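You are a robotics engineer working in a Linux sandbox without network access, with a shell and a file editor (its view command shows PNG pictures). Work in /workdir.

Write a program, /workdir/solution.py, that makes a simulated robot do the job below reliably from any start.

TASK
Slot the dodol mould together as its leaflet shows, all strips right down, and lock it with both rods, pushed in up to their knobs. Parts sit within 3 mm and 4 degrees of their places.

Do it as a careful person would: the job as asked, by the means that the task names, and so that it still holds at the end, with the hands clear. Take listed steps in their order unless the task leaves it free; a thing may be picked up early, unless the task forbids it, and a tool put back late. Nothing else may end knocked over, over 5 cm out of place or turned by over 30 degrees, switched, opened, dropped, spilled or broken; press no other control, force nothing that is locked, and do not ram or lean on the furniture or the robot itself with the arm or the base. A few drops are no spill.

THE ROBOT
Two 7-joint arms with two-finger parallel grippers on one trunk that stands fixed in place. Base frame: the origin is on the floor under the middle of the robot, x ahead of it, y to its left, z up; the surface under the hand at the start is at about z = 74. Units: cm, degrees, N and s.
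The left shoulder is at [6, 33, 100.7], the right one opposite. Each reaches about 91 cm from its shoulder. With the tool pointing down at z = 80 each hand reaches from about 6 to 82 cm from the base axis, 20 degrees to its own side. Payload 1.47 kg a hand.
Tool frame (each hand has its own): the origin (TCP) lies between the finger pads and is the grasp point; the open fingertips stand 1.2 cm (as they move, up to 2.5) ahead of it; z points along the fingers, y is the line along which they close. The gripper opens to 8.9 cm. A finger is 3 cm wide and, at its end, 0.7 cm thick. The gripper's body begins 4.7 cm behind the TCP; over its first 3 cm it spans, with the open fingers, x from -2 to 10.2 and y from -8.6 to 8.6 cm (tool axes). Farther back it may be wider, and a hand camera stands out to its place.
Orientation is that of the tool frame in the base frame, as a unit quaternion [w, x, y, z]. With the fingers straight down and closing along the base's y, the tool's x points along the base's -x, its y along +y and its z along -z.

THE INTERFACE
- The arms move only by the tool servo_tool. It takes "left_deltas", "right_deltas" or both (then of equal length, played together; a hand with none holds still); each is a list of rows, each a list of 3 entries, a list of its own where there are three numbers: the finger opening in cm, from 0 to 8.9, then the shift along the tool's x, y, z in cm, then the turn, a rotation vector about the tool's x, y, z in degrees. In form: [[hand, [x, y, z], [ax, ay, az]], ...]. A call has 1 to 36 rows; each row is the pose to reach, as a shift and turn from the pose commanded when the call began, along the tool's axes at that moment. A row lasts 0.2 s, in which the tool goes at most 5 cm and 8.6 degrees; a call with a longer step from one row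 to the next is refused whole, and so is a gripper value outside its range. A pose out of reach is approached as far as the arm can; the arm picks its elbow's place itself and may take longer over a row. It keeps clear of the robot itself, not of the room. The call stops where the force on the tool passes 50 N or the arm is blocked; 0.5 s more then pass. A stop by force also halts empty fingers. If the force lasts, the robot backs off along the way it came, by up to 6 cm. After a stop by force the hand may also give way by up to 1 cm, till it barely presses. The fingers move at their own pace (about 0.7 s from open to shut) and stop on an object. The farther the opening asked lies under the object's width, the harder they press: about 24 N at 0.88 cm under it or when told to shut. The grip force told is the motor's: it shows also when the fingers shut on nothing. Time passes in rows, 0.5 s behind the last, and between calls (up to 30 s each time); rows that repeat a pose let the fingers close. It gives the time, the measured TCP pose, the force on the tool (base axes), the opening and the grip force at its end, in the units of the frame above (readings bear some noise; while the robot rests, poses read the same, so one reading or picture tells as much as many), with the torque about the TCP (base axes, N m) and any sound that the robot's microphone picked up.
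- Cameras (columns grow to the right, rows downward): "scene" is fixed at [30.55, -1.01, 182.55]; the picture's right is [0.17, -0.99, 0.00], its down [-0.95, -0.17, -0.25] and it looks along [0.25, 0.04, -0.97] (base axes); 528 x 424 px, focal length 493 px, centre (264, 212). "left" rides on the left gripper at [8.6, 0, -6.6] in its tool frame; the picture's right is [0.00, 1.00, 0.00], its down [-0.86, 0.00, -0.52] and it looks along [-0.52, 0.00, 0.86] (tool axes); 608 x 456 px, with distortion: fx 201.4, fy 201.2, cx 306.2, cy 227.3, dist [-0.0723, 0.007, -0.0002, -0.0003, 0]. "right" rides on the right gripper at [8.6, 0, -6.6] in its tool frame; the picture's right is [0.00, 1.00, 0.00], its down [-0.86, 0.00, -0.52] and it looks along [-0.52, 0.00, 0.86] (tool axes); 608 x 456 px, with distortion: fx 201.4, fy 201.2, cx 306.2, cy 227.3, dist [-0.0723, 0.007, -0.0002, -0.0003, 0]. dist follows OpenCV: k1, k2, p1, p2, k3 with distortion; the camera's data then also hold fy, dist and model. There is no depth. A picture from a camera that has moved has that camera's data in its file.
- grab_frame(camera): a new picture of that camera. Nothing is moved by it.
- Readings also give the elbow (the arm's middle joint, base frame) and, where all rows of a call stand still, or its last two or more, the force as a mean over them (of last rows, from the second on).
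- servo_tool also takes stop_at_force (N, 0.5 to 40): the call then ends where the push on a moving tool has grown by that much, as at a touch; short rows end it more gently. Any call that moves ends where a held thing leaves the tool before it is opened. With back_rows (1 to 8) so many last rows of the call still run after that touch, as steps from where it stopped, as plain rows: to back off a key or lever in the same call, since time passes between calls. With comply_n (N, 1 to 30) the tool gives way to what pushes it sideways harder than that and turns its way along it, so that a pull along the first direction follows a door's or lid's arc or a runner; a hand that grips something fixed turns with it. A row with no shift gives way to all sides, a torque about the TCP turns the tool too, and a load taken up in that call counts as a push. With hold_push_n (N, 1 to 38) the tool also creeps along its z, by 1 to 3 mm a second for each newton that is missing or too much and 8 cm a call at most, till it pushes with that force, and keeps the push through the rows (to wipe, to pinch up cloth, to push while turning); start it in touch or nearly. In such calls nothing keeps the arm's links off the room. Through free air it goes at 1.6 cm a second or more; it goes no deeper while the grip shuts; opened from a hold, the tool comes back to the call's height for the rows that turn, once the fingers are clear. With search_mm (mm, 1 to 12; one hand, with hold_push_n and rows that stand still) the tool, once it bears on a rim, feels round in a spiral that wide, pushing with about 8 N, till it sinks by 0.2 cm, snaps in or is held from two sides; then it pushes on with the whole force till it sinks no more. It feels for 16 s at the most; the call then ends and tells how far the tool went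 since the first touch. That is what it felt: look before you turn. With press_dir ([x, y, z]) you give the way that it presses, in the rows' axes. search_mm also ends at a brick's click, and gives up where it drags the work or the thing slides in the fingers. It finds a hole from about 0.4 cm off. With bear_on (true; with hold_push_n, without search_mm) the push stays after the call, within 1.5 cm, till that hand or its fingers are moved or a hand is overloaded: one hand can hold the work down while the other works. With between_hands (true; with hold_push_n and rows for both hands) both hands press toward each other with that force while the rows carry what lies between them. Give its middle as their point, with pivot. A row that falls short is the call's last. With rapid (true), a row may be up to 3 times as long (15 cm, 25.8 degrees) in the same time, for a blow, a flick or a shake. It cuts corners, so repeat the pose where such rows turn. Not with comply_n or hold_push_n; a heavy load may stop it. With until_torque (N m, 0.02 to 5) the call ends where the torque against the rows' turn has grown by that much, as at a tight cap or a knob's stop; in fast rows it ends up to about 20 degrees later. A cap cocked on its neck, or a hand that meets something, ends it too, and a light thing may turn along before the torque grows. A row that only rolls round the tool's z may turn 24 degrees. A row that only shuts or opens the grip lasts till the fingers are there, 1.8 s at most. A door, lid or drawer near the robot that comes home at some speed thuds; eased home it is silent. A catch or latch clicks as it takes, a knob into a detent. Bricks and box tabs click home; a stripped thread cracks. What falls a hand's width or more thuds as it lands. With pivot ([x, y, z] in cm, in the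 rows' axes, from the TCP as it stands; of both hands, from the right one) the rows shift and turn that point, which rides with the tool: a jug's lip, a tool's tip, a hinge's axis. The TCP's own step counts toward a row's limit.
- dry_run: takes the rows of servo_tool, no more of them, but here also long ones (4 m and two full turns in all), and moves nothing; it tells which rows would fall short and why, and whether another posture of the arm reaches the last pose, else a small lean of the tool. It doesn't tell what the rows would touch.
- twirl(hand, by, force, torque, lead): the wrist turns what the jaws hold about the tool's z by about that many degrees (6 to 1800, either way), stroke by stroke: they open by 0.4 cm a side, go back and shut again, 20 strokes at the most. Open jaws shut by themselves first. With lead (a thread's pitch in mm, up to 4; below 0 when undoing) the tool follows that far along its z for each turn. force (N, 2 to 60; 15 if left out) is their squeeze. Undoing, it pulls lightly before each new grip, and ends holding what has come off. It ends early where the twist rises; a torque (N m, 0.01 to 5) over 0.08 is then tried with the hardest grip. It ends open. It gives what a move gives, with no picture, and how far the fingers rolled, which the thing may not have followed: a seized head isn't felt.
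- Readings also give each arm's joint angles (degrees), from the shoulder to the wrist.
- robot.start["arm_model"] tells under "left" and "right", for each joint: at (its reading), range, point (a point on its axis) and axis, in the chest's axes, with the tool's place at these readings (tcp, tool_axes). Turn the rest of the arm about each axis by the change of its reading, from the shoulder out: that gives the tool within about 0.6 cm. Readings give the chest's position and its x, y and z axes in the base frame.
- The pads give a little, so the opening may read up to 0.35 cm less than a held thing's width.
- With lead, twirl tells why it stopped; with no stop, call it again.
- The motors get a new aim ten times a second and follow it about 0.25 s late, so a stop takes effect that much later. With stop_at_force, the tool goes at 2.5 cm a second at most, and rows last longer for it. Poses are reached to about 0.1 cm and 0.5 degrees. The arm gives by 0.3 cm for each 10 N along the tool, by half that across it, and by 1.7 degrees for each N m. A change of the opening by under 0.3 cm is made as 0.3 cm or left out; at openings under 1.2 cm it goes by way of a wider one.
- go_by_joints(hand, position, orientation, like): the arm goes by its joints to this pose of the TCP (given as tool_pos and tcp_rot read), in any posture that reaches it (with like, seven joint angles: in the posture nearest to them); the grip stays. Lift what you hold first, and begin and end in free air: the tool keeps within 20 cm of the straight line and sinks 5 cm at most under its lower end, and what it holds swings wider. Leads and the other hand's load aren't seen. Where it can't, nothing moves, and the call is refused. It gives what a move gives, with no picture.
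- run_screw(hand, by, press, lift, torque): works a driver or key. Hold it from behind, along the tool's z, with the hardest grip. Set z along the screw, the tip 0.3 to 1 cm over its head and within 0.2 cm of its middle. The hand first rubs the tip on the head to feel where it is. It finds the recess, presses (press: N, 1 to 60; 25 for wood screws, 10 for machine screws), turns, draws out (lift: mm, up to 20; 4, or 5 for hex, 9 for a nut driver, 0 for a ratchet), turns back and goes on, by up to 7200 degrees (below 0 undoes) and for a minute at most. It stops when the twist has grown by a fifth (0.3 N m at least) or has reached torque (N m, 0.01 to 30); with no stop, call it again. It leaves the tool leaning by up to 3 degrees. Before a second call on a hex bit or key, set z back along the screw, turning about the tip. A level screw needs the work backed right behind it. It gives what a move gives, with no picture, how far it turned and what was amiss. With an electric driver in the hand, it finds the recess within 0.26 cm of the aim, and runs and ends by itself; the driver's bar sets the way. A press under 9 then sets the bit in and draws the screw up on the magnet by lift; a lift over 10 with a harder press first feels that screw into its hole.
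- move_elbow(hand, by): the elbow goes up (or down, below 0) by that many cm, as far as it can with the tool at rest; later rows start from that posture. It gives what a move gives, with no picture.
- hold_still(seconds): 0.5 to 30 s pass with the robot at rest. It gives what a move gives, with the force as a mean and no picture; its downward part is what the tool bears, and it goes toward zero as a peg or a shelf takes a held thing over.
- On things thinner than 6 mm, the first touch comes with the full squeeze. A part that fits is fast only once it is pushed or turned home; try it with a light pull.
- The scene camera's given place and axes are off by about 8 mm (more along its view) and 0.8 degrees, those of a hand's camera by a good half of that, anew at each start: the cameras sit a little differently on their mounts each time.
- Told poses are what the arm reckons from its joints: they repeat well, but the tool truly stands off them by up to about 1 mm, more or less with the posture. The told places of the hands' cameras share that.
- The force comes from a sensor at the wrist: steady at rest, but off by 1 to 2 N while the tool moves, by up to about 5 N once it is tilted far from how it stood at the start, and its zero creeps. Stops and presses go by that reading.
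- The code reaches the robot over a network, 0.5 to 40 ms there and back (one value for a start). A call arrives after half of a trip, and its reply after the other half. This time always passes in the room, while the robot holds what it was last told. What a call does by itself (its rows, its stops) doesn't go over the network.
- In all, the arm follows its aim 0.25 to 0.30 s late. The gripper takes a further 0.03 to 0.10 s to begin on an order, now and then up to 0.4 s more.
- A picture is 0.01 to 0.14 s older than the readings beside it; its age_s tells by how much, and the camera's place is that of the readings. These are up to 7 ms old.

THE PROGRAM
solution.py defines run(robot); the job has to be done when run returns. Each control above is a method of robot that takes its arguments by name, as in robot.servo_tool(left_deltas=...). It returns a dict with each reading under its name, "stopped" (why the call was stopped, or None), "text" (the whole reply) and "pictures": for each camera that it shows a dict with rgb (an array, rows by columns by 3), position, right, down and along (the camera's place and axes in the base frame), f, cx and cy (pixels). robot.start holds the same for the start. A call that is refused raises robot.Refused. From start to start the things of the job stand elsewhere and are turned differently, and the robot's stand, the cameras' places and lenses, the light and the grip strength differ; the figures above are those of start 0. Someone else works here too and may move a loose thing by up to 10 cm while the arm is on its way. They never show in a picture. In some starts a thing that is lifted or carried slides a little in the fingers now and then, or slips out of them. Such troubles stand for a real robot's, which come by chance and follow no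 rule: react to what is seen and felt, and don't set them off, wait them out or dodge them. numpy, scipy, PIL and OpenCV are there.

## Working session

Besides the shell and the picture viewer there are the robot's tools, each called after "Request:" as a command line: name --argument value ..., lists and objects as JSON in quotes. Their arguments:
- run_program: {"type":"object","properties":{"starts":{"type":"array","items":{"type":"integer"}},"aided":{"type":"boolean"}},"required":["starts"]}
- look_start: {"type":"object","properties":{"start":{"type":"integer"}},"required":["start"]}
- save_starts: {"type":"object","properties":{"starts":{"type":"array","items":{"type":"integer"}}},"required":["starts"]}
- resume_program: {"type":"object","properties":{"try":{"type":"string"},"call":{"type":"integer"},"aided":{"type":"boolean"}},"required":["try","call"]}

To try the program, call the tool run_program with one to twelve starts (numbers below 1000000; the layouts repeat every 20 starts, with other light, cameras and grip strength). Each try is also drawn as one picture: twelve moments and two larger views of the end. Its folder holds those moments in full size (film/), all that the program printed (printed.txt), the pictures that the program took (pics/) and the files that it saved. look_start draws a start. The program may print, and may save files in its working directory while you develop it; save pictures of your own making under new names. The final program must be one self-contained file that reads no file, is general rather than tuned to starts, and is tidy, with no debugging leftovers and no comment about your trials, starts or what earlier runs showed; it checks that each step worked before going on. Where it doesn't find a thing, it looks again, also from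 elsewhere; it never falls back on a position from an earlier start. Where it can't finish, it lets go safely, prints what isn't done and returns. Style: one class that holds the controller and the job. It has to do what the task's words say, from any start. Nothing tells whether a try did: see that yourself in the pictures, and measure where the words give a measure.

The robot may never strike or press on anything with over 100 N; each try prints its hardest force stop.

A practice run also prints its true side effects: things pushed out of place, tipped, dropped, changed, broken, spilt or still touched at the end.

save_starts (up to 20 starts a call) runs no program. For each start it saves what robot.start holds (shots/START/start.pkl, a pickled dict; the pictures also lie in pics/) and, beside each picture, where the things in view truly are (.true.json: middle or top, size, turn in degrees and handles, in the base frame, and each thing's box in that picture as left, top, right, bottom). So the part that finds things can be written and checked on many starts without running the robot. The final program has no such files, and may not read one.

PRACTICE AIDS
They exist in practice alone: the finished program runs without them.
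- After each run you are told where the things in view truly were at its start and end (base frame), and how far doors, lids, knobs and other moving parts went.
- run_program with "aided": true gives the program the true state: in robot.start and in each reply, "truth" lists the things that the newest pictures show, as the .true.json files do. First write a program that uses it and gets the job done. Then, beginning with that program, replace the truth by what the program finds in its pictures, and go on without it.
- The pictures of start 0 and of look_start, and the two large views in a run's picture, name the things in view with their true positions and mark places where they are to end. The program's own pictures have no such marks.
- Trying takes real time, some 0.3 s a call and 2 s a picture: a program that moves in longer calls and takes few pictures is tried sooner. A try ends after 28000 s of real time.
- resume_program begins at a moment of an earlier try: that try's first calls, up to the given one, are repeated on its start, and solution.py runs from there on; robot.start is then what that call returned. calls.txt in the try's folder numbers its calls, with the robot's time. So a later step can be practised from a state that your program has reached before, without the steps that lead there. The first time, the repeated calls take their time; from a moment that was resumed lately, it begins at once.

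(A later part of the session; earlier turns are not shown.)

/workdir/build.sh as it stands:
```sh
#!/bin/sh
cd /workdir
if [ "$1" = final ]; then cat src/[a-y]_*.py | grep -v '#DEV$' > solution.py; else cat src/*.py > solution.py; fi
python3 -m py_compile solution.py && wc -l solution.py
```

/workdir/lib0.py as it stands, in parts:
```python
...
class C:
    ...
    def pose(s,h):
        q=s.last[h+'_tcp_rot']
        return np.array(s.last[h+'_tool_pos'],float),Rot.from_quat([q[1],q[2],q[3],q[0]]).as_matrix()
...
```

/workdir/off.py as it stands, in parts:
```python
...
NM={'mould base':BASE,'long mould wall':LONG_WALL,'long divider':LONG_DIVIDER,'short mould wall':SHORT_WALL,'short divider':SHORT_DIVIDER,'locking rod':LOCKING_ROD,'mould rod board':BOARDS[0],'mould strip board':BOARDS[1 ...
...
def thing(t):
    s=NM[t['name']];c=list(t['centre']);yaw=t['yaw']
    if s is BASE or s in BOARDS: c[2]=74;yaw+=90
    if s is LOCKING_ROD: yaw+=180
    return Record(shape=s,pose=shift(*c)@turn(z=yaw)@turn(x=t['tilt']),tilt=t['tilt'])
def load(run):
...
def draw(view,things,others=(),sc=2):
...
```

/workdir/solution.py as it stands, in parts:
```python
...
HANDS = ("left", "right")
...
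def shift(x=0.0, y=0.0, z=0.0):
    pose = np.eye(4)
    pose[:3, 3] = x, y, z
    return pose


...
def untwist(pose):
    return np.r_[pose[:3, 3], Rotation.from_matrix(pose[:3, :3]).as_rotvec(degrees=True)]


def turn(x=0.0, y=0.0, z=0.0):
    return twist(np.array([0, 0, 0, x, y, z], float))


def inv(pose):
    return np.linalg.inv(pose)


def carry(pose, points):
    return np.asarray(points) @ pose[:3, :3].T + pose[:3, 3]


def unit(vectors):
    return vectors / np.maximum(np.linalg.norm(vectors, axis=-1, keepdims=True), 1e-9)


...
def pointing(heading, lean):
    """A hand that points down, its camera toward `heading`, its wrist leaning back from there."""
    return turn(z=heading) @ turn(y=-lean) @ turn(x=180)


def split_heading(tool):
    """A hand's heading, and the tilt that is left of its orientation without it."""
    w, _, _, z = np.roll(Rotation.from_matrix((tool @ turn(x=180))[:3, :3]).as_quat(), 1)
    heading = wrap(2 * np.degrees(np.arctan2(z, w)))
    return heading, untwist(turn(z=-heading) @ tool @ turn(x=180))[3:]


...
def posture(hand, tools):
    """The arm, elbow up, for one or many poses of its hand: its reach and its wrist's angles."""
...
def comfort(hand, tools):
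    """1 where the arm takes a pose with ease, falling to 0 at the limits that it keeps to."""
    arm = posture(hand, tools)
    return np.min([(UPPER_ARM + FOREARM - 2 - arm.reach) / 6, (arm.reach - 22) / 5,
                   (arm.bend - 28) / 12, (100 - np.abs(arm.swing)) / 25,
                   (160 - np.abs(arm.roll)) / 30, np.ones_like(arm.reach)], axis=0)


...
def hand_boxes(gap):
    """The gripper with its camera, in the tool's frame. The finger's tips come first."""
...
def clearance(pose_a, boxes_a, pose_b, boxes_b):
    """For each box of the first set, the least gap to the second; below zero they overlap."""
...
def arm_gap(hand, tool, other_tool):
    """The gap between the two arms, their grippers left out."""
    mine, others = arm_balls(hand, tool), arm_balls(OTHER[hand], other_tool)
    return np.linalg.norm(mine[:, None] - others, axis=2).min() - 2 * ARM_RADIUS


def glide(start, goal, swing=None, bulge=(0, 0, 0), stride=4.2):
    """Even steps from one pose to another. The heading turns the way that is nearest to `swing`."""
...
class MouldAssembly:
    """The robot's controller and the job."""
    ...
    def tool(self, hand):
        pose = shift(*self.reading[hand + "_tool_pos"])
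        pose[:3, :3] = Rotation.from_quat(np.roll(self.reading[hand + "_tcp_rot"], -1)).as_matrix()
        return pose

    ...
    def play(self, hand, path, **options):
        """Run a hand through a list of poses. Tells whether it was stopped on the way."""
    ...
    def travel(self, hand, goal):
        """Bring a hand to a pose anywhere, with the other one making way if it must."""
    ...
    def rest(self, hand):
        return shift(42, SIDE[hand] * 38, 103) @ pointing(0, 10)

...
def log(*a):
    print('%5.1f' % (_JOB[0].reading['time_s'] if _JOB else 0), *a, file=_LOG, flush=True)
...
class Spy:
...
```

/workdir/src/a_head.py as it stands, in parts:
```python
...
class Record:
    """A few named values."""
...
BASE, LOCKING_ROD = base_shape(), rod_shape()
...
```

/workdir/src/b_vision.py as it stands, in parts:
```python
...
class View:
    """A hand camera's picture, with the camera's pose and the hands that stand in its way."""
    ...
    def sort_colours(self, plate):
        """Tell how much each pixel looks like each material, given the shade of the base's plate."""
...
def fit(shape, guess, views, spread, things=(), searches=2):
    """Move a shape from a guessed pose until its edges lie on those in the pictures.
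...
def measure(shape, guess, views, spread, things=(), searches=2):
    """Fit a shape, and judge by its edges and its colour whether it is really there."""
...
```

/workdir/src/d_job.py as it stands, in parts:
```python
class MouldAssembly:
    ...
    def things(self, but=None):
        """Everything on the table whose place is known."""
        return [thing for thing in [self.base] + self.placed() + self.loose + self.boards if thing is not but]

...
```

View /workdir/runs/009_start11/film.png

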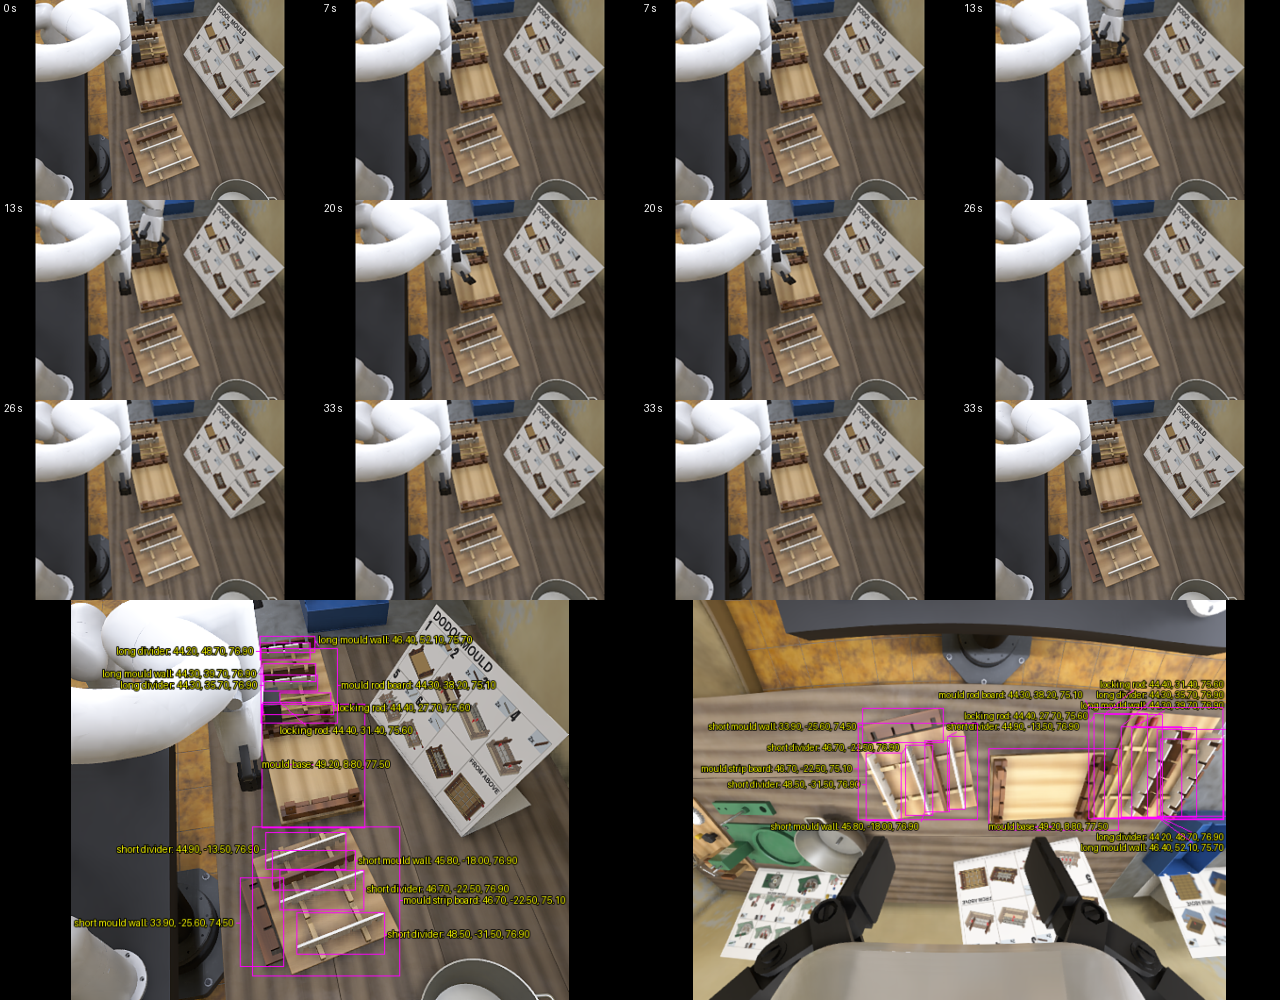

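```bash
cd /workdir && cut -c1-260 runs/009_start11/calls.txt | tail -12; python3 -c "
import pickle;s=pickle.load(open('shots/11/start.pkl','rb'));print({k:v for k,v in s.items() if k.startswith('right')})"
```

```text
4 12.8 s servo_tool
5 12.8 s grab_frame
6 14.8 s servo_tool
7 14.8 s grab_frame
8 19.7 s servo_tool
9 21.2 s servo_tool
10 22.2 s servo_tool
11 23.0 s servo_tool
12 25.8 s go_by_joints
13 28.8 s servo_tool
14 29.6 s servo_tool
15 32.7 s go_by_joints
{'right_tool_pos': [37.01, -12.7, 108.79], 'right_tcp_rot': [-0.001, -0.001, 1.0, 0.001], 'right_wrist_force': [0.0, 0.0, 0.0], 'right_wrist_torque': [0.0, 0.0, 0.0], 'right_finger_gap': 8.87, 'right_gripper_force': 0.0, 'right_joint angles': [60.0, -22.6, -21.4, 117.6, -8.0, 83.7, -139.0], 'right_elbow': [4.31, -39.82, 129.6]}
```

```bash
cd /workdir && cat > fk.py <<'E'
from off import *
S=pickle.load(open('/workdir/shots/11/start.pkl','rb'))
def fk(h,q):
    m=S['arm_model'][h];T=shift(z=100.7);pts=[]
    for a,b,p,ax in zip(m['at'],q,m['point'],m['axis']):
        pts.append(carry(T,p));T=T@shift(*p)@turn(*(np.array(ax)*(b-a)))@shift(*-np.array(p))
    t=shift(*m['tcp']);t[:3,:3]=np.array(m['tool_axes']).T
    return T@t,np.array(pts)
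def skel(T,p): return np.vstack([np.linspace(p[3],p[4],8),np.linspace(carry(T,[0,0,-24.7]),T[:3,3],8)])
if __name__=='__main__':
    R,pr=fk('right',S['right_joint angles'])
    for q in ([92.1, 12.0, -48.6, 127.2, -29.4, 40.8, 96.7],[-10.3, 10.2, 56.4, 124.9, -44.9, 56.8, 113.7]):
        L,pl=fk('left',q);D=np.linalg.norm(skel(L,pl)[:,None]-skel(R,pr),axis=2)
        print(L[:3,3],split_heading(L),D.min(),np.unravel_index(D.argmin(),D.shape),'model gap',arm_gap('left',L,R),clearance(L,hand_boxes(8.9),R,hand_boxes(8.9)).min(),pl[3],posture('left',L).elbow)
E
python3 fk.py
cat > exp.py <<'E'
def run(robot):
    job=MouldAssembly(Spy(robot));_JOB.append(job)
    for h in HANDS: job.travel(h,job.rest(h))
    rng=np.random.default_rng(3);n=0
    while n<26:
        A=shift(55,2,95)@turn(z=rng.uniform(-120,120))@turn(x=rng.uniform(-45,45))@pointing(0,rng.uniform(0,40))
        B=shift(55,2,95)@turn(z=rng.uniform(-120,120))@turn(x=rng.uniform(-45,45))@pointing(0,rng.uniform(0,40))
        d=unit(np.array([rng.uniform(-1,1),-1,rng.uniform(0,.5)]))
        if min(comfort('left',A),comfort('right',B),comfort('right',shift(*(d*28))@B))<.2:continue
        for h in HANDS: job.opening[h]=[8.9,2.0][n%2]
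        try:
            job.travel('left',A);job.travel('right',shift(*(d*28))@B)
        except Setback as e: log('skip',e);continue
        n+=1;g=hand_boxes(job.opening['left']);k=28
        while k>0 and clearance(A,g,shift(*(d*k))@B,g).min()>.6:k-=.25
        path=glide(job.aim['right'],shift(*(d*k))@B,stride=1.5)
        rows=[[job.opening['right'],s[:3],s[3:]] for s in (untwist(inv(job.aim['right'])@p).tolist() for p in path)]
        txt=robot.dry_run(right_deltas=rows)['text']
        job.play('right',path,stop_at_force=8);T=job.tool('right');c=clearance(T,g,A,g);c2=clearance(A,g,T,g)
        sk=lambda h,t:np.vstack([np.linspace(job.reading[h+'_elbow'],posture(h,t).wrist,8),np.linspace(carry(t,[0,0,-24.7]),t[:3,3],8)])
        D=np.linalg.norm(sk('left',A)[:,None]-sk('right',T),axis=2)
        log('RES open %.0f short %.1f box %.1f (%d,%d) arm %.1f skel %.1f %s stop %s'%(job.opening['left'],np.linalg.norm(T[:3,3]-path[-1][:3,3]),c.min(),c.argmin(),c2.argmin(),arm_gap('left',A,T),D.min(),np.array(np.unravel_index(D.argmin(),D.shape)),job.reading['stopped']),txt[:330] if n<5 else '')
        job.play('right',glide(job.aim['right'],shift(*(d*28))@B));job.travel('right',job.rest('right'))
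E
./build.sh; cat exp.py >> solution.py
```

```text
[46.28  3.92 87.96] (np.float64(30.153654229301935), array([  0.05, -28.74,  -0.  ])) 10.733098852730592 (np.int64(8), np.int64(15)) model gap 7.231014049707703 3.1996102060580327 [  9.59  23.37 128.64] [ 12.64  26.29 128.97]
[45.84  6.68 89.53] (np.float64(40.240112064217186), array([  0.17, -27.79,  -0.  ])) 11.941284289386843 (np.int64(8), np.int64(14)) model gap 6.464294095059241 2.940056242175735 [ 14.7   30.14 129.03] [ 11.81  27.37 129.38]
1039 solution.py
```

Request:
run_program --starts '[13]' --aided true

```text
start 13: the program ran to its end; ended at 500 s after 176 calls; force stops 0; side effects: none; picture: runs/010_start13/film.png
truly, at the start (base frame, cm): mould base middle [70.4, -2.0, 77.5], turned -84.0 degrees; long divider middle [64.6, 39.2, 76.9], turned -2.0 degrees; long mould wall middle [64.4, 34.7, 76.9], turned -2.0 degrees; long mould wall middle [64.3, 30.2, 76.9], turned -2.0 degrees; long divider middle [64.2, 26.2, 76.9], turned -2.0 degrees; short divider middle [68.6, -24.0, 76.9], turned -2.0 degrees; short mould wall middle [55.3, -30.5, 74.9], turned -87.0 degrees; short divider middle [68.3, -33.2, 76.9], turned -2.0 degrees; short mould wall middle [68.2, -37.8, 76.9], turned -2.0 degrees; short divider middle [68.1, -42.4, 76.9], turned -2.0 degrees; locking rod middle [64.1, 21.9, 75.6], turned 178.0 degrees; locking rod middle [64.0, 18.2, 75.6], turned 178.0 degrees; mould strip board middle [68.3, -33.2, 75.1], turned -92.0 degrees; mould rod board middle [64.3, 28.7, 75.1], turned -92.0 degrees
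truly, at the end (base frame, cm): mould base middle [70.4, -2.0, 77.5], turned -84.0 degrees; long divider middle [64.6, 39.2, 76.9], turned -2.0 degrees; long mould wall middle [64.4, 34.7, 76.9], turned -2.0 degrees; long mould wall middle [64.3, 30.2, 76.9], turned -2.0 degrees; long divider middle [64.2, 26.2, 76.9], turned -2.0 degrees; short divider middle [68.6, -24.0, 76.9], turned -2.0 degrees; short mould wall middle [55.3, -30.5, 74.9], turned -87.0 degrees; short divider middle [68.3, -33.2, 76.9], turned -2.0 degrees; short mould wall middle [68.2, -37.8, 76.9], turned -2.0 degrees; short divider middle [68.1, -42.4, 76.9], turned -2.0 degrees; locking rod middle [64.1, 21.9, 75.6], turned 178.0 degrees; locking rod middle [64.0, 18.2, 75.6], turned 178.0 degrees; mould rod board middle [64.3, 28.7, 75.1], turned -92.0 degrees; mould strip board middle [68.3, -33.2, 75.1], turned -92.0 degrees
```

```bash
cd /workdir && grep -v astray runs/010_start13/log.txt | cut -c1-430
```

```text
 25.9 RES open 9 short 0.1 box 0.5 (12,12) arm 11.2 skel 16.0 [15 13] stop None every row is in reach
 45.1 RES open 2 short 0.1 box 0.6 (11,11) arm -2.4 skel 10.6 [8 7] stop None every row is in reach
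 67.8 RES open 9 short 0.1 box 0.4 (12,12) arm 16.1 skel 15.5 [15 15] stop None every row is in reach
 86.7 RES open 2 short 0.1 box 0.6 (11,11) arm 2.3 skel 13.0 [15 15] stop None every row is in reach
103.7 RES open 9 short 0.0 box 0.5 (8,11) arm 5.7 skel 13.8 [15 15] stop None 
120.8 RES open 2 short 0.1 box 0.6 (12,12) arm 15.0 skel 19.3 [15 15] stop None 
137.8 RES open 9 short 0.1 box 0.5 (8,11) arm -1.9 skel 11.1 [8 7] stop None 
152.8 RES open 2 short 0.1 box 0.6 (12,12) arm 4.5 skel 14.7 [12 15] stop None 
169.8 RES open 9 short 0.1 box 0.4 (12,11) arm 8.4 skel 15.8 [13 15] stop None 
189.4 RES open 2 short 0.1 box 0.5 (11,11) arm 2.0 skel 15.0 [ 8 10] stop None 
209.9 RES open 9 short 0.1 box 0.4 (12,12) arm 6.5 skel 14.2 [13 15] stop None 
226.5 RES open 2 short 0.1 box 0.4 (11,11) arm -1.0 skel 12.0 [8 8] stop None 
244.1 RES open 9 short 0.1 box -0.1 (11,11) arm -4.6 skel 8.1 [8 9] stop None 
255.6 UNWIND right [-18.4, -28.7, 23.9, 128.2, 20.9, 75.3, -50.0]
260.3 UNWIND right [17.3, -26.5, -4.4, 129.5, 6.4, 71.2, -36.6]
262.6 skip the right arm did not reach its pose
279.1 RES open 2 short 0.2 box 0.4 (10,12) arm 13.0 skel 11.4 [15 15] stop None 
295.5 RES open 9 short 0.1 box 0.5 (8,12) arm 9.6 skel 16.1 [14 15] stop None 
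311.4 RES open 2 short 0.1 box 0.8 (12,12) arm 7.2 skel 18.1 [13 12] stop None 
331.8 RES open 9 short 0.2 box 0.4 (12,9) arm 17.7 skel 12.1 [15 15] stop None 
349.6 RES open 2 short 0.1 box 0.5 (11,12) arm 4.2 skel 17.2 [8 8] stop None 
364.8 RES open 9 short 0.1 box 0.3 (12,12) arm 7.6 skel 18.1 [15 14] stop None 
381.8 RES open 2 short 0.2 box 0.4 (12,11) arm 4.9 skel 16.1 [12 14] stop None 
400.6 RES open 9 short 0.2 box 0.4 (12,11) arm 5.0 skel 16.6 [13 15] stop None 
418.3 RES open 2 short 0.1 box 0.3 (11,11) arm -2.5 skel 10.1 [7 9] stop None 
440.8 RES open 9 short 0.2 box 0.7 (12,12) arm 13.6 skel 7.6 [15 15] stop None 
459.7 RES open 2 short 0.1 box 0.3 (12,12) arm 3.5 skel 12.4 [15 15] stop None 
477.0 RES open 9 short 0.1 box 0.5 (12,11) arm 6.9 skel 17.7 [ 8 13] stop None 
495.3 RES open 2 short 0.1 box 0.6 (11,9) arm -3.7 skel 8.1 [8 6] stop None 
```

```bash
cd /workdir && cat >> off.py <<'E'
SH={s.name:s for s in NM.values()}
def views(run):
    run=glob.glob(f'/workdir/runs/{run}*')[0];V=[]
    for v in pickle.load(open(run+'/views.pkl','rb')):
        p=dict(v['pic']);p['rgb']=cv2.imdecode(p['rgb'],1);w=View(p,v['hand'],v['mount'],v['hands']);w.d=v
        if v['plate'] is not None:w.sort_colours(v['plate'])
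        w.things=[Record(shape=SH[n],pose=P) for n,P in v['things']];w.held=[Record(shape=SH[n],pose=P) for n,P in v['held'].values()];V.append(w)
    return V
E
cat > t7.py <<'E'
from off import *
V=views('009_start17')[7:];T={tuple(t['centre']):thing(t) for v in V for t in v.d['truth'] if t['name'] in NM};T=list(T.values())
B=[t for t in T if t.shape is BASE][0];B.pose=V[0].things[0].pose
for v in V:
    f=fit(BASE,B.pose,[v],[.1]*3+[.2]*3,[t for t in T if t is not B]);print(v.hand,v.pose[:3,3],f.count,round(f.share,2),untwist(inv(v.pose)@B.pose@inv(f.pose)@v.pose))
for t in T:
    if t.shape.name in('short divider','rod','rod board'):
        f=measure(t.shape,t.pose,V,[.2,.2,.2,1,1,1],[o for o in T if o is not t]);print(t.shape.name,t.pose[:3,3],untwist(inv(t.pose)@f.pose),f.share,[round(fit(t.shape,f.pose,[v],[.001]*6,[o for o in T if o is not t],0).share,2) for v in V]);t.pose=f.pose
cv2.imwrite('tmp/m.png',np.vstack([np.hstack([draw(V[i],T,sc=1.3) for i in r]) for r in ((1,2),(5,6))]))
E
python3 t7.py | sed 's/np.float64//g'
```

```text
left [71.57 15.81 99.8 ] 397 0.61 [-0.01 -0.07  0.02 -0.07 -0.03 -0.02]
left [61.67 29.85 99.85] 222 0.6 [ 0.01 -0.05 -0.03  0.06 -0.   -0.04]
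left [71.53 42.87 99.85] 139 0.63 [-0.08 -0.1  -0.04 -0.11 -0.04  0.05]
left [63.51 56.87 99.85] 44 0.6 [-0.03  0.05  0.05 -0.02  0.02 -0.04]
right [70.99  0.4  99.38] 399 0.74 [-0.06  0.04  0.05 -0.01  0.17  0.03]
right [ 61.39 -13.31  99.29] 274 0.74 [ 0.07 -0.12 -0.01  0.06  0.04 -0.02]
right [ 71.06 -26.59  99.48] 171 0.75 [ 0.05  0.02  0.01  0.    0.09 -0.05]
right [ 63.15 -41.02  99.28] 39 0.83 [-0.14  0.09 -0.02  0.01  0.03  0.06]
short divider [ 67.6 -13.2  76.9] [ 0.07 -0.06  0.12 -0.74 -0.19 -0.38] 0.5739569270219204 [(0.51), (0.37), 0.0, 0.0, (0.75), (0.4), (0.72), (0.51)]
short divider [ 67.7 -22.4  76.9] [ 0.09 -0.04  0.09  0.26  0.15 -0.49] 0.5632760604926017 [(0.36), 0.0, 0.0, 0.0, (0.69), (0.39), (0.62), (0.62)]
short divider [ 67.8 -31.6  76.9] [ 0.07 -0.06  0.05  0.21 -0.15 -0.61] 0.6025803636262728 [0.0, 0.0, 0.0, 0.0, (0.58), (0.55), (0.62), (0.67)]
rod [69.1 30.6 75.6] [ 0.    0.04  0.11 -0.    0.21  0.28] 0.5125903852377328 [(0.43), (0.58), (0.34), (0.48), (0.56), (0.92), 0.0, 0.0]
rod [69.1 26.9 75.6] [ 0.01 -0.15  0.23  0.   -0.2  -0.27] 0.49782872126492167 [(0.33), (0.45), (0.4), (0.58), (0.55), (0.91), 0.0, 0.0]
rod board [69.  37.4 74. ] [ 0.09 -0.05  0.18 -0.28  0.46  0.14] 0.42692667858442546 [(0.41), (0.44), (0.42), (0.44), (0.48), (0.3), 0.0, 0.0]
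```

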